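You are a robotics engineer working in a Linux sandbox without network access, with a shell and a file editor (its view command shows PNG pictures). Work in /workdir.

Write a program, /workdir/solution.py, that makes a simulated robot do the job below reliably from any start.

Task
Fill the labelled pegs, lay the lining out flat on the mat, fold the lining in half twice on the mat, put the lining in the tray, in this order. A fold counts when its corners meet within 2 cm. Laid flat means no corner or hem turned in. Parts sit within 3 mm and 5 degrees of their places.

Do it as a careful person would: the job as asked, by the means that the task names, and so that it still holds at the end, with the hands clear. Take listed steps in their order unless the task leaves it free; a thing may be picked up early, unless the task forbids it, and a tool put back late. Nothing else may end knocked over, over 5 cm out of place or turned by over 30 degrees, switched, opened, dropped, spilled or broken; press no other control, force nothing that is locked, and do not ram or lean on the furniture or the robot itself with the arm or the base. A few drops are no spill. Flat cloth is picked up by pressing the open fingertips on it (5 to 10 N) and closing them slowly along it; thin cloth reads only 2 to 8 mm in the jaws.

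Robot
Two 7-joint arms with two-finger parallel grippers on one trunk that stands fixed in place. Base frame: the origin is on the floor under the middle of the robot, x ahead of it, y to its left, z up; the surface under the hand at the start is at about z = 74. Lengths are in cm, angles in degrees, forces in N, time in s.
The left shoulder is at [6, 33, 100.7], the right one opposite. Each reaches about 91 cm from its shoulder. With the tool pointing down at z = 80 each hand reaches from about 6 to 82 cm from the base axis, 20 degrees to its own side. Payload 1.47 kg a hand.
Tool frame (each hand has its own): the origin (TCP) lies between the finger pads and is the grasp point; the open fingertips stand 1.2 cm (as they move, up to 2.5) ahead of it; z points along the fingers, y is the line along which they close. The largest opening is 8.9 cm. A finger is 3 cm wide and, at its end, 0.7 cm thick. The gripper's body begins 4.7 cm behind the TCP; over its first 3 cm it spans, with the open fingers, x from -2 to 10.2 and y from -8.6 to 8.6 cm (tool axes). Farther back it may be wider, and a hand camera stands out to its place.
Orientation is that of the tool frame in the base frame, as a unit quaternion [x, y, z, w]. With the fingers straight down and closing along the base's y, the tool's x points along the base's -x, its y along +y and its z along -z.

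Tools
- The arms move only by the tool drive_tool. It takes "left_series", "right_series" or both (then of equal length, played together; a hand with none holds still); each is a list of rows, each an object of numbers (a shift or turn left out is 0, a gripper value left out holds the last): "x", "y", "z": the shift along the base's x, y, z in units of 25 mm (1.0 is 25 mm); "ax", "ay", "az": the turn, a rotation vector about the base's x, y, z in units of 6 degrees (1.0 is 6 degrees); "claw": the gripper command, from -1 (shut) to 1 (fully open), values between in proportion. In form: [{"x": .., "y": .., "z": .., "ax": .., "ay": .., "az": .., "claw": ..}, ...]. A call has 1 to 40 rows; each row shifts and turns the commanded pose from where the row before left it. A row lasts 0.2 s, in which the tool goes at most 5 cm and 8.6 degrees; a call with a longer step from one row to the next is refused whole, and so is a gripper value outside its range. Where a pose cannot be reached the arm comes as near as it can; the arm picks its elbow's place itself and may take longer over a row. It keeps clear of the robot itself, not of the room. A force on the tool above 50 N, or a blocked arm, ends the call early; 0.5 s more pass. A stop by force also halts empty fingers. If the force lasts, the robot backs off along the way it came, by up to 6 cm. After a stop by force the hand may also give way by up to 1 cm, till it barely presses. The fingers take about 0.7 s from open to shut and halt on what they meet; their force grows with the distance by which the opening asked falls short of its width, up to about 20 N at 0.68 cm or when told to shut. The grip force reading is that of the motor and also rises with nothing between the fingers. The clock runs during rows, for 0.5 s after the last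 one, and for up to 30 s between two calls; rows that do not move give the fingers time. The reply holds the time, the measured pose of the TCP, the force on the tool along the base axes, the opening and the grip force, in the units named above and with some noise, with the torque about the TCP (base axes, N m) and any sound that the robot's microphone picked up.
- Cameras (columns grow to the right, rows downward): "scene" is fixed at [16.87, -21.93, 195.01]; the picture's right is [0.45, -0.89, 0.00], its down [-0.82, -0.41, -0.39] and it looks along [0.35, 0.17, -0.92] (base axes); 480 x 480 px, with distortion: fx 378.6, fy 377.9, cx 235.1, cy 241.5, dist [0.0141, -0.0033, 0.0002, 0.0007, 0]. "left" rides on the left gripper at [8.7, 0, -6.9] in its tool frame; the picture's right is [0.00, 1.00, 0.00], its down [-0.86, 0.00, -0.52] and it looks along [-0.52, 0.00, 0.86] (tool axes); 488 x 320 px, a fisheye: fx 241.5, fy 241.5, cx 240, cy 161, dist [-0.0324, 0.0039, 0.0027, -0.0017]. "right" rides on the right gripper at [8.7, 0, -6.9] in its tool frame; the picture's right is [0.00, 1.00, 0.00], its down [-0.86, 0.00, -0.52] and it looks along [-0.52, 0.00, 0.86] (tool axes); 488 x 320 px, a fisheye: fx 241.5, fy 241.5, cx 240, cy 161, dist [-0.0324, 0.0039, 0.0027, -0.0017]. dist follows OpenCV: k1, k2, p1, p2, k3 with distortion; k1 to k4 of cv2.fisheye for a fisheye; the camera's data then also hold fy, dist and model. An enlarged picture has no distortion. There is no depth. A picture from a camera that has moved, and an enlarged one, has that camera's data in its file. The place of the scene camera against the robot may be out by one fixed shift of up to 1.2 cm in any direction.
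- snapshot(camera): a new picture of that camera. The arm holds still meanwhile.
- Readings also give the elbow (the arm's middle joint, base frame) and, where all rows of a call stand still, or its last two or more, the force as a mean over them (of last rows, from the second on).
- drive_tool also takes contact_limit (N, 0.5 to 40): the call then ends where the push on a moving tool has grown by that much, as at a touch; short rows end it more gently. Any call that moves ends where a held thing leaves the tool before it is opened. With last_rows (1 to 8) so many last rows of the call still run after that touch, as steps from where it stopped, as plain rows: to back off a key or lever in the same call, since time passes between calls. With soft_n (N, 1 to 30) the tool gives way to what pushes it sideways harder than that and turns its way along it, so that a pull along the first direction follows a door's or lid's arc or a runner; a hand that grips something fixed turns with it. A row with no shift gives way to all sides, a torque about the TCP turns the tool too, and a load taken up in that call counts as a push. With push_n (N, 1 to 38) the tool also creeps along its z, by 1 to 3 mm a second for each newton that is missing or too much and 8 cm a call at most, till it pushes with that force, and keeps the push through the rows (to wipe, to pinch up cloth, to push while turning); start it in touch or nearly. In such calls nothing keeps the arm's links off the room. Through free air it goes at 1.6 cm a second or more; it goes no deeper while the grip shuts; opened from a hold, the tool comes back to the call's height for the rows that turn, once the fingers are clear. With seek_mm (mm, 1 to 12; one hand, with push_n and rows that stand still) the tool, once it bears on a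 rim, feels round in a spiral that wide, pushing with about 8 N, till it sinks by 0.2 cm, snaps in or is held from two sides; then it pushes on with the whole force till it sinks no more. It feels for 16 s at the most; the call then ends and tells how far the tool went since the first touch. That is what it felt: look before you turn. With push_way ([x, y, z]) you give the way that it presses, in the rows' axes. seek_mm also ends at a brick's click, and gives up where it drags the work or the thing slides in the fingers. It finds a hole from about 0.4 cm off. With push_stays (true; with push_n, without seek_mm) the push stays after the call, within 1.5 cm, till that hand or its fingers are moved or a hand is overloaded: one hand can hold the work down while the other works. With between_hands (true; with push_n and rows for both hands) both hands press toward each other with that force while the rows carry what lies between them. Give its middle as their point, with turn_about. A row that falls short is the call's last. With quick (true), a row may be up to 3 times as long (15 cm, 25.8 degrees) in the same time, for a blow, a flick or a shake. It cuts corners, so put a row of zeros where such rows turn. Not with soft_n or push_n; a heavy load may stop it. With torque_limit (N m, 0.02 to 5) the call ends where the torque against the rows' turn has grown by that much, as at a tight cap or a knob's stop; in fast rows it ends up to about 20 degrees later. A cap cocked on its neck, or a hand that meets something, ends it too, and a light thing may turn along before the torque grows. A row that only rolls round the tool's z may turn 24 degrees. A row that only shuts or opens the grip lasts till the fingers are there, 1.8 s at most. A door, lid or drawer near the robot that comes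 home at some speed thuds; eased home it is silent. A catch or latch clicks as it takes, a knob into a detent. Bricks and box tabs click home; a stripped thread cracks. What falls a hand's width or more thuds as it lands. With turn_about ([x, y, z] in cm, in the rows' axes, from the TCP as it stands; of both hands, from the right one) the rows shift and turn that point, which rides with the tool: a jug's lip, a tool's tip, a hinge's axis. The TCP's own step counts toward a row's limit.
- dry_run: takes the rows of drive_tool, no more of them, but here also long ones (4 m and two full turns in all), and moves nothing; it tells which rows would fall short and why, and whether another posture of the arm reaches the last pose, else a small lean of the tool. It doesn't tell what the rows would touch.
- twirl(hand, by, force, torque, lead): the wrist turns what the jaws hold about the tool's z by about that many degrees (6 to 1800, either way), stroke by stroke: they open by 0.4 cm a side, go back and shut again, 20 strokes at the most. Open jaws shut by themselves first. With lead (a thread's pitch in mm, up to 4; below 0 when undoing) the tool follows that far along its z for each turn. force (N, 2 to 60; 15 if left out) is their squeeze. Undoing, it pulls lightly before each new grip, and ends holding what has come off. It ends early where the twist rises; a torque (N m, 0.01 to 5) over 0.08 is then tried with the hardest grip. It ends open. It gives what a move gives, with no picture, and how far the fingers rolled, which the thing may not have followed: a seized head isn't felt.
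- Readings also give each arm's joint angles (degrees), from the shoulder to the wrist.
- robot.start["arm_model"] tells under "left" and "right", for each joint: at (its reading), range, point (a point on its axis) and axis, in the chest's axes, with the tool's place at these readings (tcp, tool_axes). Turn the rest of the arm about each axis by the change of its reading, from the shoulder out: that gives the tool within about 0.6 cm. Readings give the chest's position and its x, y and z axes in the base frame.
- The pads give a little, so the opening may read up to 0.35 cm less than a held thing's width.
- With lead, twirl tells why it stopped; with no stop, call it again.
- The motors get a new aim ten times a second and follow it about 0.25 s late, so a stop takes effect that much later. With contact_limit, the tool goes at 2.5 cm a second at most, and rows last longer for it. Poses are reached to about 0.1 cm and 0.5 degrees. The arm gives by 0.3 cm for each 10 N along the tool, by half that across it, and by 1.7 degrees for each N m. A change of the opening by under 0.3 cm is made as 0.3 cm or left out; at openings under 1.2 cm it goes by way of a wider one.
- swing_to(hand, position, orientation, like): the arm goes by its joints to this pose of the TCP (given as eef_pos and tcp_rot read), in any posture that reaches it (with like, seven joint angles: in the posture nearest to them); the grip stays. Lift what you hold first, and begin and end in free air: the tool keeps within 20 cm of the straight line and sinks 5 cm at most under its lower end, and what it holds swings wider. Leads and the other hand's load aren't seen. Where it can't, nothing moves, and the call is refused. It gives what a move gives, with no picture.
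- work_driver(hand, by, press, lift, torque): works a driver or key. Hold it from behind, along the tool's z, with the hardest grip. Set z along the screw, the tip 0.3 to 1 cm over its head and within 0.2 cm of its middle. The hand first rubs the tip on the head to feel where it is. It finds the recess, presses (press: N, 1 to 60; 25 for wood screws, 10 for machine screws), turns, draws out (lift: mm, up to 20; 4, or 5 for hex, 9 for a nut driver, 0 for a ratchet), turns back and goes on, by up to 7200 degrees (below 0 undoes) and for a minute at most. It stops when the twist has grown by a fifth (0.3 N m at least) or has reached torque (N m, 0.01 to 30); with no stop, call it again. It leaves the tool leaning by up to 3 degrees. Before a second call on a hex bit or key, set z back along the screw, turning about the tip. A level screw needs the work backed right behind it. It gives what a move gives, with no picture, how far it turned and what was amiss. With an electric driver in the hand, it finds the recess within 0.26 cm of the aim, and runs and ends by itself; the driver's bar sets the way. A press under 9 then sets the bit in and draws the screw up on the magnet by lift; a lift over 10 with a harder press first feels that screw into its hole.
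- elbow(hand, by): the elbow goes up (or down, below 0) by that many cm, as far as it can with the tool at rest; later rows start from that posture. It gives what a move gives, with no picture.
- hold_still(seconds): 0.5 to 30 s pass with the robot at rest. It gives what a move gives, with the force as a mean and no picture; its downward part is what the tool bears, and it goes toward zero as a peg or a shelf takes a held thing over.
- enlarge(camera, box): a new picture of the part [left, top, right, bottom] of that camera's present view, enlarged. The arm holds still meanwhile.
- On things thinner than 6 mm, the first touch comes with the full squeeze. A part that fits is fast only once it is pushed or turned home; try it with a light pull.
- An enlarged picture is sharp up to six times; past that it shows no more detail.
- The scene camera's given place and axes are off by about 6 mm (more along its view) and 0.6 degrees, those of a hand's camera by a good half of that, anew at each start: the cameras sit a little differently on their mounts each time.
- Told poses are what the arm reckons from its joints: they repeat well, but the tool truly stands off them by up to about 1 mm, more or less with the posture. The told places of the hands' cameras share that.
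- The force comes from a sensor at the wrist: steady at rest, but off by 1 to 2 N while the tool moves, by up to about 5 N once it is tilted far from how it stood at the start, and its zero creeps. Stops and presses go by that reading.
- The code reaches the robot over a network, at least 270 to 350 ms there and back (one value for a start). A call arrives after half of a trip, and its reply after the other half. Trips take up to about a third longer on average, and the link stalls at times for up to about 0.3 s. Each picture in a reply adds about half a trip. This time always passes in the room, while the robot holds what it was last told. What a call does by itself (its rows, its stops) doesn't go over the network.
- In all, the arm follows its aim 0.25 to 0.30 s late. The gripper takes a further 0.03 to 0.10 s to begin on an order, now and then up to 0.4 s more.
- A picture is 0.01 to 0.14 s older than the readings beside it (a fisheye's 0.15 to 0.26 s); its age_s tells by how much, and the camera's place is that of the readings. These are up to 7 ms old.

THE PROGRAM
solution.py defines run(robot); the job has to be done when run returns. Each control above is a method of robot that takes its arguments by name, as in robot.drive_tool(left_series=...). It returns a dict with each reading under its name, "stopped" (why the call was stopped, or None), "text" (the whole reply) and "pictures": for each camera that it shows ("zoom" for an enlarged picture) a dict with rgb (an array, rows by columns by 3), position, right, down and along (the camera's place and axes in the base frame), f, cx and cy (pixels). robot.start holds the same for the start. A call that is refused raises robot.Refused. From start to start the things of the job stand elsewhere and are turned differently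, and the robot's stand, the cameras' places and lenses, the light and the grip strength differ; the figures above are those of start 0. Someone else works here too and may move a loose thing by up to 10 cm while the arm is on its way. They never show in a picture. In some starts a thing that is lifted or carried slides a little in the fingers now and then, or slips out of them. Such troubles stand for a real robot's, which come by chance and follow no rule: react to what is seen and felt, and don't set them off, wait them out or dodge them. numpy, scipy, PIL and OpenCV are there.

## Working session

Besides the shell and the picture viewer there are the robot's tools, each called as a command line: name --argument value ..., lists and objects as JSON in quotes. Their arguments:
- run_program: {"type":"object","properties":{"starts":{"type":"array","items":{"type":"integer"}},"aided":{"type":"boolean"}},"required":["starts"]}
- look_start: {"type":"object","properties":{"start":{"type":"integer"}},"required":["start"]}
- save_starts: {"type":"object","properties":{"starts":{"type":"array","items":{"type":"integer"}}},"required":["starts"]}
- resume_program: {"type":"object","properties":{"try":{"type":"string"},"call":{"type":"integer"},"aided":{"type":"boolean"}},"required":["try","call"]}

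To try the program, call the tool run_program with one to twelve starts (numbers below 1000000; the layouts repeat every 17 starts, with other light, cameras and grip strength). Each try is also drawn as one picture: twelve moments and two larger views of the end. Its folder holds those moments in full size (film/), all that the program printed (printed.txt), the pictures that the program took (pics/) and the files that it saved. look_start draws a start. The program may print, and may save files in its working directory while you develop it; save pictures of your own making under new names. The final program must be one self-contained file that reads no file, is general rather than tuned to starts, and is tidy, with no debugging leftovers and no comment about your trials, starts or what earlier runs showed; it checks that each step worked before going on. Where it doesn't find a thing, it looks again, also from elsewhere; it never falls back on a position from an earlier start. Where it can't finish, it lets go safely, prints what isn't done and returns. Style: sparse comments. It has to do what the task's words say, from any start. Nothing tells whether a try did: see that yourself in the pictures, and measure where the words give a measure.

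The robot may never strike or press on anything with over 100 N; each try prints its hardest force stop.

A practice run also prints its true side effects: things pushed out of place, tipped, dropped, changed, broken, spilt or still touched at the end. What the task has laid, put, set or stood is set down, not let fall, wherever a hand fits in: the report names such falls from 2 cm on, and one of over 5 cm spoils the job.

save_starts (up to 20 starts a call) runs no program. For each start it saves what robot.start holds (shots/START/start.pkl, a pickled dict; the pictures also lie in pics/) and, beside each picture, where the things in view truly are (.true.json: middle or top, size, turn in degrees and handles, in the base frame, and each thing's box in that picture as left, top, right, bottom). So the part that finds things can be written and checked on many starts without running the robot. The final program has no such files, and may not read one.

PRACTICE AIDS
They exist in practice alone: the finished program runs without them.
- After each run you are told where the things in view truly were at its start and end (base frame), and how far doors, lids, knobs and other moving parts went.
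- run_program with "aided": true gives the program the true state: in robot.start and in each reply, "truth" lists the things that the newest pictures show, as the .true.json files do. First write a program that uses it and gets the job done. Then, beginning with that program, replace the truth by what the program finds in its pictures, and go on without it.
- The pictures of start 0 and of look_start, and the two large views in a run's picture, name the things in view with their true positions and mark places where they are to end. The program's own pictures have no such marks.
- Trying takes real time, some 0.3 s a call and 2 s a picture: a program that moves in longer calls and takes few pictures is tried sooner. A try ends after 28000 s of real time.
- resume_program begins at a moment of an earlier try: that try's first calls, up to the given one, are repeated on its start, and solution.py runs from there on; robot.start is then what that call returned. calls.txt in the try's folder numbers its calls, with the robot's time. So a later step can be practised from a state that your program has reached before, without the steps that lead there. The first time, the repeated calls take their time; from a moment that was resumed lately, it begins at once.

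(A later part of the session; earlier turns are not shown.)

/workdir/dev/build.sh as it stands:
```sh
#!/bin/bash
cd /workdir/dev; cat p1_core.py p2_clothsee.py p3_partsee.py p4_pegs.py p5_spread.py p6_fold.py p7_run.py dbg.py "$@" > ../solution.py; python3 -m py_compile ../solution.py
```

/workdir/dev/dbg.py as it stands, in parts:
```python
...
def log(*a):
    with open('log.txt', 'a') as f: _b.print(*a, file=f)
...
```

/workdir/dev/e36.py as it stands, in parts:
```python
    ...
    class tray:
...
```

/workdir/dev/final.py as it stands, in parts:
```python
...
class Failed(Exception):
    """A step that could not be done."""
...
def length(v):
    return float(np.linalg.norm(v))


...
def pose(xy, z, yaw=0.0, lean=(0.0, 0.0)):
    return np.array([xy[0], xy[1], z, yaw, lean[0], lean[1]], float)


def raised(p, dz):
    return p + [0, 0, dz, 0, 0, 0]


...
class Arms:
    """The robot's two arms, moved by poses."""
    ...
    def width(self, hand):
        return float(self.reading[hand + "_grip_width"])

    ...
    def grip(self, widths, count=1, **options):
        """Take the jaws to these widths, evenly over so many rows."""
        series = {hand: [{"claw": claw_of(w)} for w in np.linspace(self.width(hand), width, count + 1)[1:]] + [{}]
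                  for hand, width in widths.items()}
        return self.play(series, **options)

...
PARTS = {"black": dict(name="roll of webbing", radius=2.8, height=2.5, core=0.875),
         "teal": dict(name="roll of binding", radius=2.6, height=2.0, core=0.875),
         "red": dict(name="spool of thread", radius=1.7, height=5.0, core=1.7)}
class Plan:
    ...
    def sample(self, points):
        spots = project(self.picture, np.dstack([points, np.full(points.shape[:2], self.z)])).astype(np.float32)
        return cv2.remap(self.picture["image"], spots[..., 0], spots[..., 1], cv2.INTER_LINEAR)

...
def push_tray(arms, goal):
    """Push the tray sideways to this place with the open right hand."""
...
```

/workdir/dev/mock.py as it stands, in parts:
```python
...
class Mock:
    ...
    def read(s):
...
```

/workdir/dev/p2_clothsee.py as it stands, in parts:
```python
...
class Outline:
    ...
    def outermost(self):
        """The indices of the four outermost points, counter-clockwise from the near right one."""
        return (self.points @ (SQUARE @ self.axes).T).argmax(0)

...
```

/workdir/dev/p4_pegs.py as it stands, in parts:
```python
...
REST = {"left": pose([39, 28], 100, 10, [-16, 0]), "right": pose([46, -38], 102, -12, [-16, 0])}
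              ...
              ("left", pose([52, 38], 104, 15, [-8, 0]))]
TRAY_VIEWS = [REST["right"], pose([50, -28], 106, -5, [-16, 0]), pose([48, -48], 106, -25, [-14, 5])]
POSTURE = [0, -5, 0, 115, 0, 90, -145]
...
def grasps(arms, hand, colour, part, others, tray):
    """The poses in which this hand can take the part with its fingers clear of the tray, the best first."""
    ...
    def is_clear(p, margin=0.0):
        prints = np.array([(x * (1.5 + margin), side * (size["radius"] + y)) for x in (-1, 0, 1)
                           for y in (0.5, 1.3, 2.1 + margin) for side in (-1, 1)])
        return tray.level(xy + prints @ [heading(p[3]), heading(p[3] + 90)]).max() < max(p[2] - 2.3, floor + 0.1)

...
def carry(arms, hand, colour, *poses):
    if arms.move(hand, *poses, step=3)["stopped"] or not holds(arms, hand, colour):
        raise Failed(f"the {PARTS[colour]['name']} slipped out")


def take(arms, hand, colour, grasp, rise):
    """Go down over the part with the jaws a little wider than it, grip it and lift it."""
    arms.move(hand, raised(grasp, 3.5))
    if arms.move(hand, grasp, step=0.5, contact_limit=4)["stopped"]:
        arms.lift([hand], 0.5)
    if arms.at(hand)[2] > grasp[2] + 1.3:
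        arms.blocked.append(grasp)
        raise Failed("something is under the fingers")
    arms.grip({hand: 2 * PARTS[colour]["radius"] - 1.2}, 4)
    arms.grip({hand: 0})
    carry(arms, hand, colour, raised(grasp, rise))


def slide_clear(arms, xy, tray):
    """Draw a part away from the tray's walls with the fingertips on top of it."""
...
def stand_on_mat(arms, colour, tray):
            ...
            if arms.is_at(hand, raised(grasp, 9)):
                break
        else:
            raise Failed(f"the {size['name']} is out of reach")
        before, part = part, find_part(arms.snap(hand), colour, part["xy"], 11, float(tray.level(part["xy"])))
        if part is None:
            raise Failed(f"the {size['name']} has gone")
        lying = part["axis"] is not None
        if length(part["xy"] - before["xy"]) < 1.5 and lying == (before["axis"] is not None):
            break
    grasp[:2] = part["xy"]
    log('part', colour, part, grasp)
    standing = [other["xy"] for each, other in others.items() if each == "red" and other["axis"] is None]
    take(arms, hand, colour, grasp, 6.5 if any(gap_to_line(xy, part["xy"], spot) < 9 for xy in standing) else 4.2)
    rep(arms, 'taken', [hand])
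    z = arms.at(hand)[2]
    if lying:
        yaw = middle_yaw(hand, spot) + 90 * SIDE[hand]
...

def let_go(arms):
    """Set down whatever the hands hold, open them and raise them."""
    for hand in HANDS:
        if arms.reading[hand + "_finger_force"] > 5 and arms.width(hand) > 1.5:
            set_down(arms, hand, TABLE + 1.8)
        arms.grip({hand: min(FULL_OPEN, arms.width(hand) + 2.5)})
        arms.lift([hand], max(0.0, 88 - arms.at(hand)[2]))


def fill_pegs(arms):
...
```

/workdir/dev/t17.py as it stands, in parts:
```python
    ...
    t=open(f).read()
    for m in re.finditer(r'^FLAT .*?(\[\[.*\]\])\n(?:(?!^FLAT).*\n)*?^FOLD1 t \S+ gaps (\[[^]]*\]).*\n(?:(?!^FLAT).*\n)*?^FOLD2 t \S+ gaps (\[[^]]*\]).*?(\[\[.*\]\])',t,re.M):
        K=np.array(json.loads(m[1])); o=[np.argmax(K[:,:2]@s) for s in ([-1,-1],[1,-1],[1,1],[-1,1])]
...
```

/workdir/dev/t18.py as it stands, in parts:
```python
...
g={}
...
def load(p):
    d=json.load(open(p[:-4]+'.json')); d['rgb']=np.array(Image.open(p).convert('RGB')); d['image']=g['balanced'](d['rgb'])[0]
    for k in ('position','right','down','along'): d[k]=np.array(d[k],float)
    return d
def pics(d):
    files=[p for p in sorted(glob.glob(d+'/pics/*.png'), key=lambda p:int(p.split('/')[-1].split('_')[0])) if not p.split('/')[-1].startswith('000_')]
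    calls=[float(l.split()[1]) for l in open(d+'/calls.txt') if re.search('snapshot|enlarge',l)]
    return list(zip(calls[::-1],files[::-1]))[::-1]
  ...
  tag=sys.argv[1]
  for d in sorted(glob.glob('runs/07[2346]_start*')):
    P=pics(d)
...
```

View /tmp/m126.png

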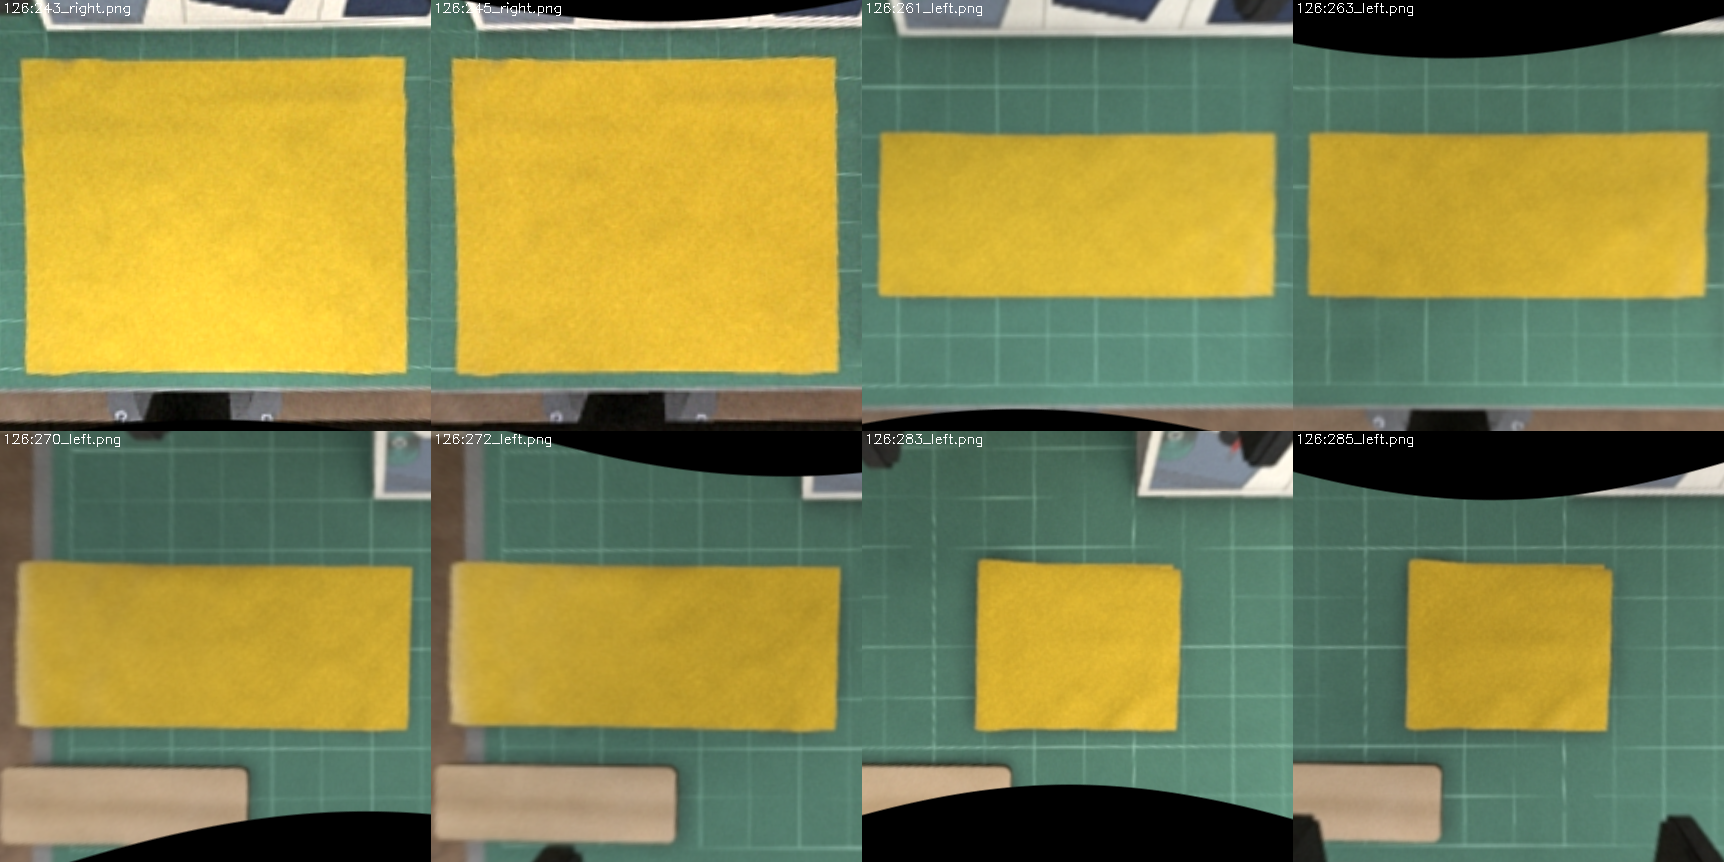

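```bash
cd /workdir; sed -n 330,581p dev/p5_spread.py
```

```text
        boxed = [(outline.stretch(index, -12, 12) @ outline.axes.T * signs).max(0) * signs @ outline.axes
                 for index, signs in zip(indices, SQUARE)]
        self.tips = np.where(self.plain[:, None], [corner["tip"] for corner in corners], boxed)
        self.blunt, angles = np.array([(corner["blunt"], corner["angle"]) for corner in corners]).T
        shadow, edge = np.array([outline.relief(tip, 2 + 2 * blunt) for tip, blunt in zip(self.tips, self.blunt)]).T
        self.flap = edge > 1.3
        self.curled = (self.blunt > np.where(shadow > 0.3, 0.6, 1.15)) & (self.blunt < 2) & (abs(angles - 90) < 13)
        sides = sides_of(self.tips)
        deep, wide = sides[[0, 2]].max() - SHORT, sides[[1, 3]].max() - SHORT
        self.lengthwise = deep > 1.8 > wide
        self.seems_lengthwise = wide < 1.8 and (deep > 1.8 or abs(wide) < abs(deep))
        scale = np.clip(np.max(sides / [SHORT, LONG, SHORT, LONG]), 0.98, 1.02)
        self.lack = [SHORT, LONG, SHORT, LONG] - sides / scale
        self.share = outline.area / (LONG * SHORT * scale ** 2)
        skew = length(self.tips[2] - self.tips[0]) - length(self.tips[3] - self.tips[1])
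        hems = np.linspace(self.tips, np.roll(self.tips, 1, 0), 12)[2:-2]
        dent = -min(outline.depth(xy) for xy in hems.reshape(-1, 2))
        self.full = (self.lack.max() < 1.1 and self.share > 0.95 and abs(skew) < 2.2 and dent < 0.9
                     and self.tips[:, 0].min() > BRINK + 0.4)
        log('  share', round(self.share, 3), 'lack', self.lack, 'skew', round(skew, 1), 'hem', round(dent, 1), 'spread',
            [f"{'+' if p else '-'}{c['blunt']:.1f}/{c['angle']:.0f}/{c['crooked']:.2f}" for c, p in zip(corners, self.plain)], round(self.slant), shadow.round(2).tolist(), edge.round(1).tolist())

    def inside(self, k, along, deep):
        """The place so far from this corner along its near or far hem, and so far inside that hem."""
        tip = self.tips[k]
        return tip + along * unit(self.tips[3 - k] - tip) + deep * unit(self.tips[k ^ 1] - tip)

    def comb_spots(self):
        """Two places along the far hem for the hands to take, if it is long enough."""
        spots = {}
        for hand, k in (("left", 2), ("right", 1)):
            places = [self.inside(k, along, 4.9) for along in range(4, 12)]
            spots[hand] = next((xy for xy in places if self.outline.depth(xy) > 3.2), places[-1])
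        return spots if length(spots["left"] - spots["right"]) > 21 and spots["left"][0] > BRINK + 10 else None


def comb(arms, home, sheet):
    """Take the lining by a pleat along its far hem and draw it up over the table's edge."""
    yaw = bearing(sheet.tips[2] - sheet.tips[1])
    arms.holding = dict.fromkeys(HANDS, 0)
    pinch(arms, {hand: pose(xy, TOUCH, yaw + 180 * SIDE[hand]) for hand, xy in sheet.comb_spots().items()})
    gap = length(arms.at("left")[:2] - arms.at("right")[:2])

    def stop(x, z, lean=0):
        return {hand: pose([x, home[1] + SIDE[hand] * gap / 2], z, 90 + 180 * SIDE[hand], [-lean, 0]) for hand in HANDS}

    top = 112 if sheet.seems_lengthwise else 106
    bear(arms, {hand: raised(arms.at(hand), 12) for hand in HANDS}, stop(36, top), stop(BRINK - 2.4, top, 15))
    rep(arms, 'hang')
    bear(arms, stop(BRINK - 2.4, 90, 15))
    rep(arms, 'low'); log(*[arms.reading[h + k] for h in HANDS for k in ('_elbow', '_joint angles')])
    bear(arms, stop(28, 86, 15), stop(40, 83), stop(home[0] + SHORT / 2 - 7, TOUCH + 5), step=2)
    rep(arms, 'drawn')
    unpinch(arms, dict.fromkeys(HANDS, heading(0)), 25)


def lift_off(arms, hands):
    """Raise the fingers from the lining, parted, since it can catch between shut ones."""
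    arms.lift(hands, 6, step=1.5, widths={hand: max(1.5, arms.width(hand)) for hand in hands})


def drag(arms, first, *stops, width=0, push=4):
    """Press on the lining with the fingertips at the first stop and slide it along through the others."""
    land(arms, first, width)
    level = [{hand: np.r_[p[:2], arms.at(hand)[2], p[3:]] for hand, p in stop.items()} for stop in stops]
    arms.play({hand: [{}] * 8 + rows + [{}] for hand, rows in arms.rows(level, 1.2, 5.5).items()}, push_n=push)
    rep(arms, 'dragged', first)
    lift_off(arms, first)


def flanking(left, right):
    return {"left": pose(left, TOUCH, 90), "right": pose(right, TOUCH, -90)}


def turn(arms, home, sheet, by):
    """Press near two opposite corners and turn the lining by this angle, clear of the leaflet and the tray."""
    outline, first = sheet.outline, 90 - by / 2
    line = outline.middle + np.outer(np.linspace(-19, 19, 77), heading(first))
    line = [xy for xy in line if outline.depth(xy) > 2.2 and xy[0] > BRINK + 2.5]
    if len(line) < 50:
        raise Failed("the lining is too narrow to be turned")
    middle, radius = (line[0] + line[-1]) / 2, length(line[-1] - line[0]) / 2
    path = [(middle, 0)]
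    for angle in np.linspace(0, by, 10):
        x, y = ((outline.points - middle) @ [heading(angle), heading(angle + 90)]).T
        ahead = min(home[0] - (x.min() + x.max()) / 2, FAR_LIMIT - 1.5 - x.max())
        path.append(([max(ahead, BRINK + 2.5 + radius * abs(heading(first + angle)[0])),
                      home[1] + max(-(y.min() + y.max()) / 2, -22.5 - y.min())], angle))
    log('turn', round(radius, 1), middle, round(by))
    drag(arms, *({hand: pose(centre + SIDE[hand] * radius * heading(first + angle), TOUCH,
                             first + angle - 90 + 90 * SIDE[hand]) for hand in HANDS} for centre, angle in path))


def stretch(arms, home, sheet):
    """Press on the two corners that lie too close together by the most, and draw them to their places."""
    corners, wanted = sheet.tips, home + SQUARE * [SHORT / 2, LONG / 2]
    pairs = [pair for pair in ((2, 0), (3, 1), (2, 1), (3, 0)) if corners[pair, 0].min() > BRINK + 0.6] or [(2, 1)]
    pair = max(pairs, key=lambda p: length(wanted[p[0]] - wanted[p[1]]) - length(corners[p[0]] - corners[p[1]]))
    spots = [sheet.inside(k, *np.add([2.2, 1.3], 1.1 * sheet.curled[k])) + sheet.points[k] - corners[k] for k in pair]
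    shifts = [wanted[k] - corners[k] + 0.4 * unit(wanted[k] - wanted[other]) for k, other in (pair, pair[::-1])]
    log('pair', pair)
    drag(arms, *(flanking(*np.maximum(xy, [BRINK + 2.4, -np.inf])) for xy in (spots, np.add(spots, shifts))))


def widen(arms, home, sheet):
    """Press near both ends of the far hem and draw them apart, which pulls its pleats out."""
    ends = sheet.points[[2, 1]]
    spots = ends + [sheet.inside(k, 2.5, 2.5) - sheet.tips[k] for k in (2, 1)]
    apart = spots - ends + [ends[:, 0].mean(), home[1]] + np.outer([1, -1], [0, SHORT / 2 + 0.5])
    drag(arms, *({"left": pose(left, TOUCH, 10), "right": pose(right, TOUCH, -20)} for left, right in (spots, apart)))


def wipe(arms, home, sheet):
    """Slide the near hem over the table's edge and draw it back, which opens corners that are turned under."""
    near = np.array([sheet.inside(k, 6, 12) for k in (3, 0)])
    far = np.array([sheet.inside(k, 4, 3) for k in (2, 1)])
    shift = np.array([BRINK + 2.5, home[1]]) - [near[:, 0].min(), near[:, 1].mean()]
    drag(arms, flanking(*near), flanking(*(near + shift)))
    drag(arms, flanking(*(far + shift)), flanking(*(far - far.mean(0) + home + [SHORT / 2 - 3, 0])))


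def brush(arms, sheet, k):
    """Brush outwards just over this corner, which opens a flap, while the other hand holds the lining down."""
    hand, tip, way = "right" if k < 2 else "left", sheet.tips[k], unit(SQUARE[k] @ sheet.outline.axes)
    yaw = min(yaw_choices(hand, tip, bearing(way) + 90, span=176), key=lambda y: abs(tip[0] - 9 * heading(y)[0] - 40))

    def stop(back):
        p = tips_at(tip - back * way, TABLE, way, 10)
        return np.r_[p[:3], yaw, p[4:]]

    anchor = tip - 33 * way
    land(arms, {hand: stop(2 * abs(sheet.outline.depth(tip)) + 3.5),
                OTHER[hand]: pose(anchor, TOUCH, min(yaw_choices(OTHER[hand], anchor, yaw), key=abs))}, 0)
    arms.play({OTHER[hand]: [{}] * 8}, push_n=4, push_stays=True)
    arms.move(hand, raised(stop(0.5), 0.45), raised(stop(-1.5), 0.35), step=0.6)
    rep(arms, 'brushed')
    lift_off(arms, HANDS)


def hem_lines(outline, tip, sides):
    """How far inside each of the two sides from this tip the outline runs, 1 to 10 cm along them."""
    near = (outline.points[np.linalg.norm(outline.points - tip, axis=1) < 13] - tip) @ sides.T
    return np.array([[near[abs(near[:, a] - run) < 0.4, 1 - a].min(initial=4) for run in range(1, 11)] for a in (0, 1)])


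def inspect_corner(arms, hand, tip, sides):
    """Where two hems meet, and their heights 1 to 10 cm from there: seen aslant, what is raised juts out."""
    way = -unit(sides.sum(0))
    untwist(arms)
    make_room(arms, [hand])
    yaw = yaw_choices(hand, tip, bearing(way), 360, 180)[0]
    arms.move(hand, pose(tip - 11 * way, 88, yaw, 25 * way), width=FULL_OPEN)
    aslant = Outline(arms.snap(hand))
    above = see(arms, hand, tip, 93, way[0] > 0)
    tip = tip + np.median(hem_lines(above, tip, sides)[::-1, 4:8], axis=1) @ sides
    heights = hem_lines(above, tip, sides) - hem_lines(aslant, tip, sides)
    return tip, heights - np.median(heights[:, 5:], axis=1, keepdims=True)


def bend_back(arms, hand, tip, along, inward):
    """Take a hem that stands up by its faces and turn it over once, which bends its crease the other way."""
    spot, way = tip + 1.5 * along + 1.8 * inward, unit(inward + 0.3 * along)
    yaw = max(yaw_choices(hand, spot, bearing(along), span=176), key=lambda y: -heading(y) @ along)

    def stop(run, z, lean=0):
        return pose(spot + run * way, TOUCH + z, yaw, lean * inward)

    land(arms, {hand: stop(0, -0.1)}, TENT)
    arms.grip({hand: 0}, 4)
    rep(arms, 'gripped', [hand])
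    arms.move(hand, stop(2, 4.5), stop(6.5, 6.5), stop(11, 4.5), stop(13, 1.4), step=1.5)
    arms.move(hand, stop(13, 0.4), step=0.5)
    arms.move(hand, stop(11, 4.5), stop(6.5, 6.5), stop(1, 3.5, 10), step=1.5)
    arms.grip({hand: 3})
    lift_off(arms, [hand])


def settle_corner(arms, sheet, k):
    """Bend this corner back while it stands up, and return how often that was done."""
    hand, tip, sides = "right" if k < 2 else "left", sheet.tips[k], -SQUARE[k][:, None] * sheet.outline.axes
    for count in range(3):
        tip, heights = inspect_corner(arms, hand, tip, sides)
        rep(arms, 'CLOSE', []); log('  close', k, tip, count, 'heights', round(heights[:, 0].sum(), 2), heights[0, :4], heights[1, :4])
        if heights[:, 0].sum() < CURLED:
            return count
        hem = heights[:, 1:4].sum(1).argmax()
        bend_back(arms, hand, tip, sides[hem], sides[1 - hem])
    return 3


def remedy(sheet, done):
    """The next step, given the steps that were done since the lining was last opened out."""
    marks = [k for k, step in enumerate(done) if step in ("comb", "wipe", "turn")]
    last, recent = (done[marks[-1]], done[marks[-1]:]) if marks else (None, done)
    nearly, may_comb = sheet.share > 0.9, sheet.comb_spots() is not None
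    if sheet.share < SPREAD - 0.08 * bool(marks) or done.count("trouble") > 2:
        return "open"
    if abs(sheet.slant) > 22 and "align" not in recent:
        return "align"
    if "comb" not in done and not nearly and "stretch" not in done:
        may_widen = 20 < length(sheet.points[2] - sheet.points[1]) < SHORT - 1 and "widen" not in recent
        return "comb" if may_comb else "widen" if may_widen else "turn" if len(marks) < 3 else "open"
    if sheet.lengthwise or (sheet.seems_lengthwise and last != "turn"):
        return "turn"
    if done[-2:] == ["turn", "turn"] and sheet.share < 0.8 and may_comb:
        return "comb"
    if not sheet.full and recent.count("stretch") < (4 if nearly else 3):
        return "stretch"
    if nearly and not sheet.plain[[0, 3]].all() and last != "wipe":
        return "wipe"
    for k in np.flatnonzero(~sheet.plain):
        if nearly and k not in recent:
            return k
    return "comb" if last == "turn" and may_comb and sheet.plain[[1, 2]].any() else "turn"


def lay_flat(arms, home):
    done, missed, bends, patience = [], [], 0, PATIENCE
    while arms.reading["time_s"] < TIME_LIMIT:
        try:
            outline = survey(arms, home)
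            rep(arms, 'LOOK', [])
            sheet = Sheet(outline)
            if sheet.full and sheet.plain.all():
                count = sum(settle_corner(arms, sheet, k) for k in (0, 1, 3, 2)) if bends < 8 else 0
                if not count:
                    return
                done, bends = ["wipe"], bends + count
                continue
            if sheet.share > 0.95:
                patience = np.clip(len(done) + 12, PATIENCE, 60)
            step = remedy(sheet, done) if len(done) <= patience else "open"
            log('STEP', step, [arms.reading[h + '_joint angles'] for h in HANDS])
            done.append(step)
            if step == "open":
                done, patience = [], PATIENCE
                open_out(arms, home, outline, missed)
            elif step == "align":
                turn(arms, home, sheet, -sheet.slant)
            elif step == "turn":
                turn(arms, home, sheet, max(-96, -90 - sheet.slant))
            elif step in range(4):
                if sheet.flap[step] or (sheet.blunt[step] > 1.15 and len(done) > PATIENCE):
                    brush(arms, sheet, step)
                settle_corner(arms, sheet, step)
            else:
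                dict(comb=comb, stretch=stretch, widen=widen, wipe=wipe)[step](arms, home, sheet)
        except Failed as trouble:
            log('TROUBLE', trouble)
            done.append("trouble")
            put_down(arms, home)
    raise Failed("the lining does not lie flat")
```

```bash
cd /workdir; grep -h -E "^(taken|regrip)" runs/0[67]*_start*/log.txt | head -4; python3 - <<'E'
import re,glob,collections
W=[]
for f in glob.glob('/workdir/runs/0[5678]*_start*/log.txt'):
    for l in open(f):
        if l.startswith(('taken','regrip')):
            m=re.search(r'w(?:idth)?\s*\[?([\d.]+)',l)
            if m: W.append(float(m[1]))
print(sorted(collections.Counter(round(w,1) for w in W).items()))
E
cat dev/dbg.py | head -40
```

```text
[]


import time as _t, pickle as _pk, builtins as _b
np.set_printoptions(precision=1, suppress=True, linewidth=170)
_T0 = _t.time()
def log(*a):
    with open('log.txt', 'a') as f: _b.print(*a, file=f)
def lin(a):
    return [t for t in a.reading.get('truth', []) if t['name'] == 'lining']
def rep(a, tag='', hands=HANDS):
    o = a.reading
    s = ' '.join(f"{h[0]}{a.at(h)[:4]} F{a.force(h)} w{a.width(h)}/{o[h+'_finger_force']}" for h in hands)
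    l = lin(a)
    log(f"[{tag}] t{o['time_s']} r{_t.time()-_T0:.0f} {s}", *( [str(l[0]['own_corners']).replace(' ',''), l[0]['lies_open']] if l else []))
_call = Arms.call
def _logged(self, name, **args):
    r = _call(self, name, **args)
    for line in r.get('text', '').split('\n'):
        if any(k in line for k in ('out of reach', 'sound', 'heard', 'microphone', 'stopped')) and 'as much as was asked' not in line:
            log('   !!', r.get('time_s'), line[:260])
    return r
Arms.call = _logged
def short(c): return {k: np.round(v, 2 if k == 'crooked' else 1).tolist() for k, v in c.items() if k not in ('sides', 'index', 'blunt')}
def truth(a, tag):
    l = lin(a)
    if not l: return log(tag, 'no truth')
    k = np.array(l[0]['own_corners'])
    g = [round(length(k[i] - k[j]), 1) for i, j in ((0, 1), (2, 3), (0, 3), (1, 2), (0, 2), (1, 3))]
    log(tag, 't', a.reading['time_s'], 'gaps', g, 'open', l[0]['lies_open'], 'top', l[0]['top_z'], str(l[0]['own_corners']).replace(' ', ''))
Arms.force = lambda self, hand: np.array(self.reading.get(hand + "_mean force", self.reading[hand + "_wrist_force"]), float)
```

```bash
cd /workdir; cat > /tmp/bump.py <<'E'
import sys; sys.path.insert(0,'dev'); sys.argv=['x']
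from t18 import *
import cv2, pickle
from scipy import ndimage
from multiprocessing import Pool
def patch(o,k):
    c=o.points[o.outermost()]; tip=c[k]; u=g['unit'](c[k^1]-tip); v=g['unit'](c[3-k]-tip)
    t=np.arange(-1.5,10.01,0.1); G=tip+t[:,None,None]*u+t[None,:,None]*v
    pl=g['Plan'](o.picture,tip,0.2,74.2); return pl.sample(G)
def one(d):
    try: P=pics(d)
    except Exception: return d,[]
    R=[]
    for t,p in P[-40:]:
        if 'left' not in p.split('/')[-1]: continue
        try: o=g['Outline'](load(p))
        except Exception: continue
        c=o.points[o.outermost()]; s=g['sides_of'](c)
        if abs(s-[16.2,39.6,16.2,39.6]).max()<2.5: R.append((t,p,'strip',o.middle,patch(o,0),patch(o,3)))
        elif abs(s-[16.2,20.2,16.2,20.2]).max()<2.5: R.append((t,p,'piece',o.middle,patch(o,0),None))
    return d,R
D=sorted(glob.glob('runs/07[2346]_start*')+glob.glob('runs/08[17]_start*'))
with Pool(8) as p: out=dict(p.map(one,D))
pickle.dump(out,open('/tmp/bump.pkl','wb')); print(len(out),[len(v) for v in out.values()])
E
nproc; time python3 /tmp/bump.py
```

```text
2
72 [8, 0, 2, 8, 10, 10, 12, 12, 10, 9, 10, 12, 8, 8, 8, 0, 6, 8, 10, 0, 0, 0, 8, 0, 8, 7, 0, 8, 7, 7, 10, 8, 8, 7, 5, 8, 0, 8, 0, 0, 8, 8, 6, 8, 17, 8, 8, 6, 10, 8, 6, 8, 8, 8, 8, 8, 8, 6, 6, 0, 8, 8, 8, 8, 8, 8, 8, 8, 8, 10, 0, 8]
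real	0m20.449s
user	0m38.119s
sys	0m1.487s
```

```bash
cd /workdir; python3 - <<'E'
import re,glob,collections
W=[]
for f in glob.glob('/workdir/runs/0[5678]*_start*/log.txt'):
    for l in open(f):
        if l.startswith(('[taken','[regrip')):
            m=re.search(r' w([\d.]+)/',l)
            if m: W.append(float(m[1]))
print(sorted(collections.Counter(round(w,1) for w in W).items()))
E
cat > /tmp/bump2.py <<'E'
import pickle,numpy as np,cv2,re,os
from scipy import ndimage
out=pickle.load(open('/tmp/bump.pkl','rb'))
def score(P,s=3.5):
    L=np.log(np.maximum(P[...,:2].mean(-1),5))[21:,21:]   # from 0.6 cm inside
    L=ndimage.gaussian_filter(L,s,mode='nearest')
    n=L.shape[0]; i,j=np.mgrid[:n,:n]
    prof=np.array([L[(abs(i+j-k)<=1)].mean() for k in range(0,80,2)])
    # diagonal contrast: deepest dip below both shoulders, and steepest change
    dip=max(min(prof[:k].max(),prof[k:].max())-prof[k] for k in range(1,len(prof)))
    fall=(np.maximum.accumulate(prof)-prof).max()
    return dip,fall,abs(prof[5:]-prof[:-5]).max()
rows=[];ims=[]
for d,R in out.items():
    pc=[r for r in R if r[2]=='piece' and r[3][1]<33]
    if len(pc)<2: continue
    pc=pc[:2] if len(pc)<4 else pc[-2:]
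    s=np.mean([score(r[4]) for r in pc],0)
    gap=''
    if os.path.exists(d+'/log.txt'):
        m=re.findall(r'^FOLD2 t \S+ gaps (\[[^]]*\])',open(d+'/log.txt').read(),re.M); gap=max(eval(m[-1])) if m else ''
    rows.append((s[2],d,s,gap,np.mean([r[4] for r in pc],0)))
rows.sort(key=lambda r:-r[0])
for r in rows[:16]: print(r[1],r[2].round(3),r[3])
for r in rows:
    P=r[4]; m=np.median(P[40:,40:],axis=(0,1)); L=np.clip(128+600*np.log(np.maximum(P[...,:2].mean(-1),5)/m[:2].mean()),0,255).astype(np.uint8)
    L=cv2.resize(L,(150,150)); cv2.putText(L,r[1][5:].replace('_start','/')+' '+str(r[3]),(20,145),0,0.4,255,1); ims.append(L)
while len(ims)%10: ims.append(ims[0]*0)
cv2.imwrite('/tmp/b.png',np.vstack([np.hstack(ims[i:i+10]) for i in range(0,len(ims),10)]))
E
python3 /tmp/bump2.py
```

```text
[(3.3, 115), (3.4, 110), (4.5, 1), (5.0, 31), (5.1, 48), (5.2, 96), (5.3, 9), (5.4, 67), (5.5, 70), (5.6, 95), (5.7, 6), (5.8, 3)]
runs/072_start67 [0.103 0.129 0.152] 1.9
runs/076_start90 [0.    0.043 0.125] 2.2
runs/087_start120 [0.121 0.121 0.116] 
runs/081_start112 [0.095 0.213 0.114] 
runs/072_start71 [0.087 0.19  0.084] 3.7
runs/074_start74 [0.025 0.148 0.075] 1.1
runs/072_start70 [0.076 0.087 0.075] 2.9
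runs/072_start72 [0.    0.201 0.074] 8.7
runs/087_start118 [0.038 0.126 0.069] 
runs/087_start122 [0.002 0.024 0.063] 
runs/076_start87 [0.019 0.083 0.06 ] 3.2
runs/073_start67 [0.007 0.154 0.059] 9.4
runs/073_start70 [0.006 0.144 0.054] 2.0
runs/074_start75 [0.    0.047 0.048] 1.7
runs/081_start111 [0.014 0.074 0.047] 
runs/074_start71 [0.018 0.087 0.046] 0.9
```

View /tmp/b.png

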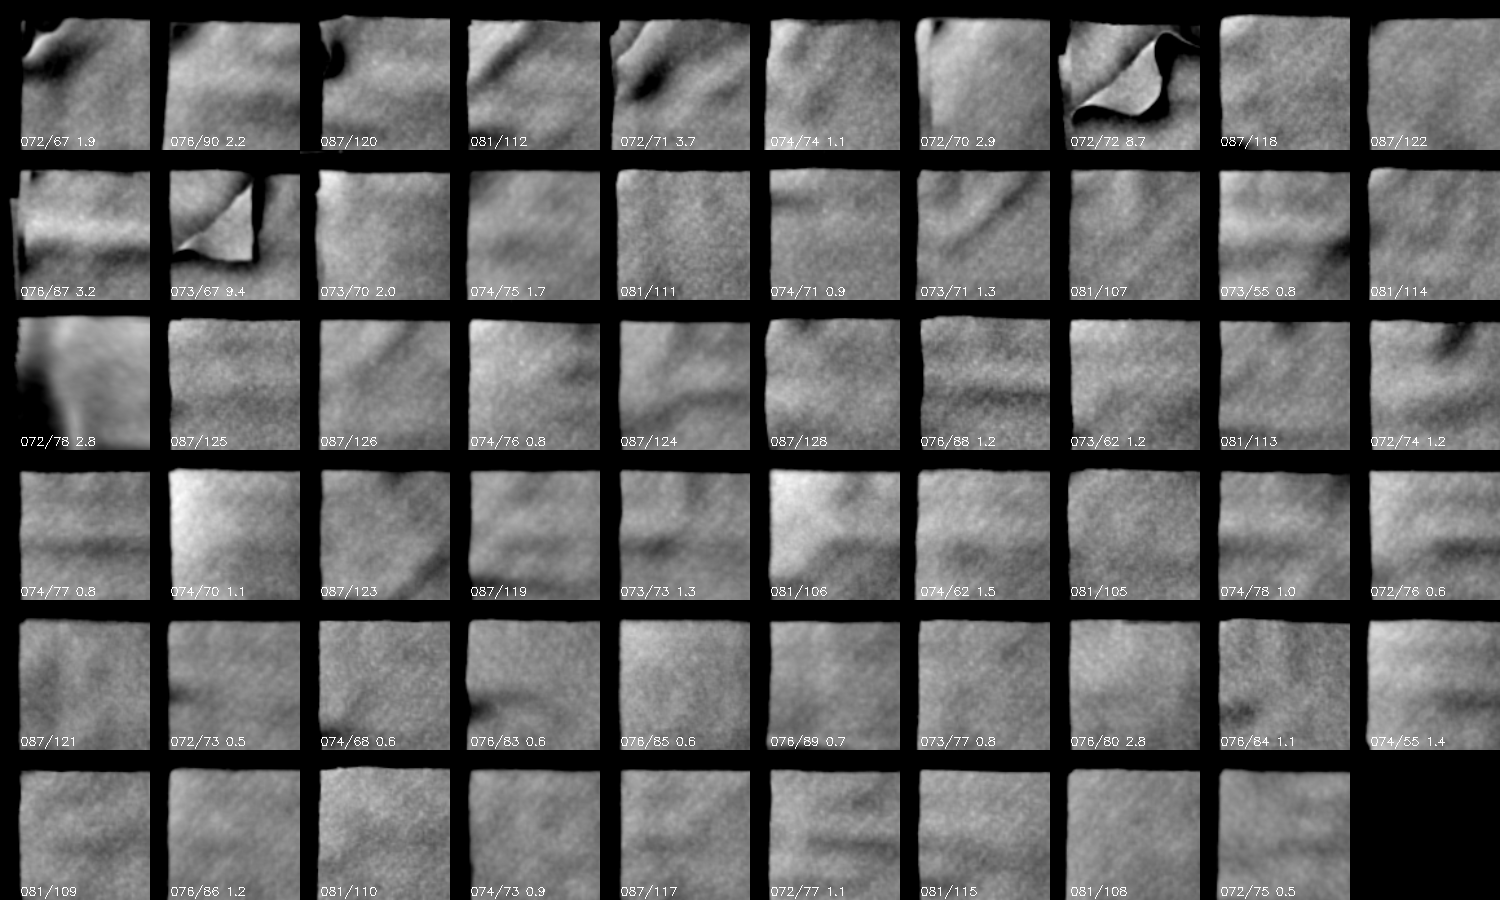

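```bash
cd /workdir; python3 - <<'E'
import re
p='dev/p4_pegs.py'; s=open(p).read()
def sub(a,b):
    global s
    assert s.count(a)==1,a
    s=s.replace(a,b)
sub('''TRAY_VIEWS = [REST["right"], pose([50, -28], 106, -5, [-16, 0]), pose([48, -48], 106, -25, [-14, 5])]''',
'''TRAY_VIEWS = [REST["right"], pose([50, -28], 106, -5, [-16, 0]), pose([48, -48], 106, -25, [-14, 5]),
              pose([46, -10], 106, 0, [-16, 0])]''')
sub('''for y in (0.5, 1.3, 2.1 + margin) for side in (-1, 1)])''','''for y in np.linspace(-0.9, 2.1 + margin, 8) for side in (-1, 1)])''')
sub('''    arms.grip({hand: 0})
    carry(arms, hand, colour, raised(grasp, rise))''','''    arms.grip({hand: 0})
    if arms.width(hand) > 2 * PARTS[colour]["radius"] + 0.35:
        arms.blocked.append(grasp)
        raise Failed("the jaws hold more than the part")
    carry(arms, hand, colour, raised(grasp, rise))''')
sub('''        if length(part["xy"] - before["xy"]) < 1.5 and lying == (before["axis"] is not None):
            break''','''        same = length(part["xy"] - before["xy"]) < 1.5 and lying == (before["axis"] is not None)
        if same and (lying or any(abs(p[3] - grasp[3]) < 4 for p in grasps(arms, hand, colour, part, others, tray))):
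            break''')
sub('''            let_go(arms)
    if tray.pegs:''','''            let_go(arms)
            push_tray(arms, tray.middle)
    if tray.pegs:''')
open(p,'w').write(s)
E
grep -n "TIME_LIMIT =" dev/p5_spread.py; sed -i 's/TIME_LIMIT = 5400/TIME_LIMIT = 4000/' dev/p5_spread.py; grep -n "TIME_LIMIT" dev/p5_spread.py
cat > dev/e55.py <<'E'
def run(robot):
    arms = Arms(robot)
    try:
        let_go(arms)
        t = fill_pegs(arms); log('done', t.middle, arms.reading['time_s'])
    except Exception:
        import traceback; log(traceback.format_exc())
E
dev/build.sh e55.py; sed -n 24,40p runs/087_start127/calls.txt
```

```text
10:PATIENCE, TIME_LIMIT = 26, 5400
10:PATIENCE, TIME_LIMIT = 26, 5400
548:    while arms.reading["time_s"] < TIME_LIMIT:
24 44.5 s drive_tool
25 46.7 s drive_tool
26 47.8 s drive_tool
27 49.5 s drive_tool
28 50.8 s drive_tool
29 52.7 s drive_tool
30 53.0 s snapshot
31 54.4 s drive_tool
32 54.8 s snapshot
33 57.6 s drive_tool
34 57.9 s snapshot
35 63.9 s drive_tool
36 64.2 s snapshot
37 65.8 s drive_tool
38 68.2 s drive_tool
39 79.9 s drive_tool
40 86.0 s drive_tool
```

resume_program --try "087_start127" --call 32 --aided false

```text
start 127: the program ran to its end; ended at 224 s after 98 calls; force stops 0; side effects: none; picture: runs/088_start127/film.png
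truly, at the start (base frame, cm): spool of red thread middle [29.0, 15.7, 77.3], turned -22.0 degrees; roll of teal binding middle [33.2, 33.9, 75.8], turned -131.0 degrees; roll of black webbing middle [28.1, 24.0, 76.0], turned -95.0 degrees; lining middle [53.4, 21.0, 75.9], its own corners [[50.8, 27.0, 74.1], [45.5, 14.3, 75.6], [64.7, 20.9, 74.1], [58.5, 33.0, 74.1]], 26% lying open; mat top [54.5, -8.0, 74.0], turned -90.0 degrees; tray top [37.7, -42.0, 74.5], turned -90.0 degrees; trimmings board middle [30.0, 25.5, 74.4], turned -90.0 degrees; leaflet middle [70.5, -6.9, 87.3], turned -89.0 degrees; tray middle [41.5, -42.0, 76.5], turned -90.0 degrees
truly, at the end (base frame, cm): spool of red thread middle [52.8, -33.8, 79.3], turned -25.0 degrees; roll of teal binding middle [52.8, -41.9, 77.8], turned -131.0 degrees; roll of black webbing middle [52.8, -50.2, 78.0], turned -103.0 degrees; lining middle [53.4, 21.0, 75.9], its own corners [[50.8, 27.0, 74.1], [45.5, 14.3, 75.6], [64.7, 20.9, 74.1], [58.5, 33.0, 74.1]], 26% lying open; mat top [54.5, -8.0, 74.0], turned -90.0 degrees; tray top [37.7, -42.0, 74.5], turned -90.0 degrees; tray middle [41.5, -42.0, 76.5], turned -90.0 degrees; trimmings board middle [30.0, 25.5, 74.4], turned -90.0 degrees; leaflet middle [70.5, -6.9, 87.3], turned -89.0 degrees
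```

```bash
cd /workdir; sed -i 's/^PATIENCE, TIME_LIMIT = 26, 5400/PATIENCE, TIME_LIMIT = 26, 4000/' dev/p5_spread.py; sed -n 1,14p dev/p5_spread.py; python3 dev/strip.py dev/final.py; cp dev/final.py solution.py; cp dev/final.py dev/final_v3.py
cat > /tmp/insp.py <<'E'
import sys; sys.path.insert(0,'dev'); sys.argv=['x']
from t18 import *
from multiprocessing import Pool
import os
np.set_printoptions(precision=2,suppress=True,linewidth=200)
def one(d):
    P=pics(d); out=[]
    names=[p.split('_')[-1][:-4] for t,p in P]
    pat=['right']*4+['left']*6+['right']*2+['left']*2
    for i in range(len(P)-len(pat)):
        if names[i:i+len(pat)]!=pat: continue
        try:
            V=[g['Outline'](load(P[i+10+j][1])) for j in (0,1)]
            C=g['corners_in'](V)
            if abs(g['sides_of'](C)-[32.4,39.6,32.4,39.6]).max()>2: continue
            s=''
            for n,k in enumerate((0,1,3,2)):
                a,b=[g['Outline'](load(P[i+2*n+j][1])) for j in (0,1)]
                sides=-g['SQUARE'][k][:,None]*V[0].axes; tip=C[k]; H=g['hem_lines']
                for _ in range(2): tip=tip+np.median(H(b,tip,sides)[::-1,4:8],axis=1)@sides
                h=H(b,tip,sides)-H(a,tip,sides); h-=np.median(h[:,5:],axis=1,keepdims=True)
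                s+=f' k{k} {h[:,0].sum():5.2f} ({h[0,0]:5.2f} {h[1,0]:5.2f})'
            out.append(f'{d[5:]} t{P[i][0]:.0f} {os.path.basename(P[i][1])}'+s)
        except Exception as e: out.append(f'{d} {e}')
    return out
with Pool(2) as p:
    for o in p.map(one,sorted(glob.glob('runs/08[17]_start*'))):
        for l in o: print(l)
E
python3 /tmp/insp.py
```

```text
# ---------------------------------------------------------------- handling the lining

LONG, SHORT = 39.6, 32.4
TOUCH, BRINK = TABLE + 2.4, 22.0
TENT, ALONG, INSIDE = 4.2, 4.3, 1.6
TIP = 2.3
SPREAD, CURLED = 0.65, 1.15
PATIENCE, TIME_LIMIT = 26, 4000


def find_board(arms, edge=np.inf):
    """The middle of the board's right end, and the way to its left end, which may overhang the table's edge."""
undefined set()
long lines []
1510 lines
081_start105 t948 439_right.png k0 -0.11 (-0.04 -0.07) k1  0.30 (-0.06  0.36) k3  0.14 ( 0.31 -0.17) k2  0.39 ( 0.19  0.20)
081_start106 t520 261_right.png k0 -0.11 (-0.05 -0.07) k1  0.05 ( 0.02  0.04) k3  0.18 ( 0.05  0.13) k2 -0.18 (-0.19  0.01)
081_start107 t653 316_right.png k0 -0.56 (-0.82  0.25) k1  1.05 ( 0.48  0.57) k3 -0.39 (-0.08 -0.30) k2  0.33 ( 0.33  0.00)
081_start108 t617 310_right.png k0 -0.18 ( 0.03 -0.21) k1  0.36 ( 0.32  0.04) k3  0.42 ( 0.24  0.18) k2 -0.56 (-0.40 -0.16)
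081_start109 t644 308_right.png k0  0.01 (-0.01  0.02) k1  0.34 ( 0.18  0.16) k3  0.42 ( 0.44 -0.02) k2 -0.52 (-0.26 -0.26)
081_start110 t671 337_right.png k0 -0.98 (-0.42 -0.56) k1 -0.33 (-0.15 -0.18) k3 -0.75 (-0.30 -0.44) k2 -1.34 (-1.33 -0.02)
081_start111 t666 313_right.png k0 -0.30 (-0.53  0.23) k1 -0.27 (-0.21 -0.05) k3 -0.32 (-0.25 -0.06) k2  0.39 ( 0.19  0.21)
081_start112 t412 225_right.png k0 -0.13 (-0.39  0.26) k1 -0.16 (-0.07 -0.09) k3 -0.10 (-0.02 -0.08) k2 -0.87 (-0.34 -0.53)
081_start113 t1054 472_right.png k0 -0.04 ( 0.06 -0.11) k1 -0.07 ( 0.03 -0.10) k3  0.09 ( 0.09 -0.01) k2 -0.21 (-0.18 -0.03)
081_start114 t784 364_right.png k0 -0.20 (-0.18 -0.02) k1  0.85 ( 0.33  0.52) k3  0.46 ( 0.17  0.29) k2 -0.08 ( 0.13 -0.21)
081_start114 t1558 642_right.png k0 -0.51 (-0.45 -0.07) k1  0.51 ( 0.31  0.20) k3  0.62 ( 0.02  0.61) k2  0.25 ( 0.10  0.14)
081_start115 t500 266_right.png k0 -0.19 (-0.12 -0.07) k1  0.23 (-0.22  0.45) k3 -0.11 (-0.13  0.01) k2 -0.15 (-0.10 -0.05)
087_start117 t511 269_right.png k0  0.24 ( 0.39 -0.14) k1 -0.14 (-0.10 -0.05) k3  0.78 ( 0.53  0.25) k2  0.06 ( 0.09 -0.03)
087_start117 t1015 461_right.png k0  0.20 ( 0.24 -0.03) k1  0.60 ( 0.29  0.31) k3  0.08 (-0.08  0.16) k2 -0.26 (-0.33  0.07)
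087_start118 t1098 505_right.png k0 -0.15 ( 0.40 -0.56) k1 -0.19 (-0.24  0.06) k3 -0.13 (-0.14  0.01) k2  0.22 (-0.13  0.34)
087_start119 t431 231_right.png k0  0.69 ( 0.42  0.27) k1  0.17 ( 0.06  0.11) k3  0.15 (-0.06  0.21) k2 -0.29 (-0.33  0.04)
087_start120 t749 363_right.png k0  0.82 ( 0.10  0.72) k1  0.38 ( 0.08  0.30) k3  0.82 ( 0.24  0.57) k2  0.07 (-0.17  0.24)
087_start121 t886 392_right.png k0 -0.21 (-0.14 -0.07) k1  0.34 ( 0.12  0.22) k3  0.54 ( 0.09  0.45) k2 -0.66 (-0.48 -0.18)
087_start122 t1006 459_right.png k0  0.16 ( 0.13  0.03) k1 -0.05 ( 0.00 -0.05) k3 -0.17 (-0.12 -0.04) k2  0.75 ( 0.30  0.45)
087_start123 t482 268_right.png k0 -0.47 (-0.32 -0.15) k1  0.13 ( 0.00  0.13) k3 -0.18 (-0.03 -0.15) k2 -0.72 (-0.53 -0.19)
087_start124 t659 339_right.png k0  0.08 (-0.05  0.14) k1  0.16 ( 0.10  0.06) k3 -0.17 (-0.12 -0.05) k2 -0.35 (-0.29 -0.06)
087_start125 t493 248_right.png k0 -0.42 (-0.15 -0.27) k1 -2.54 (-2.41 -0.13) k3  0.18 (-0.04  0.22) k2 -0.11 (-0.08 -0.03)
087_start126 t402 219_right.png k0 -0.39 (-0.34 -0.05) k1  0.33 ( 0.14  0.19) k3 -0.23 (-0.16 -0.07) k2 -0.40 (-0.13 -0.27)
087_start128 t837 395_right.png k0 -0.51 (-0.30 -0.21) k1  0.06 ( 0.11 -0.05) k3 -0.64 (-0.28 -0.36) k2 -0.49 (-0.79  0.30)
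```

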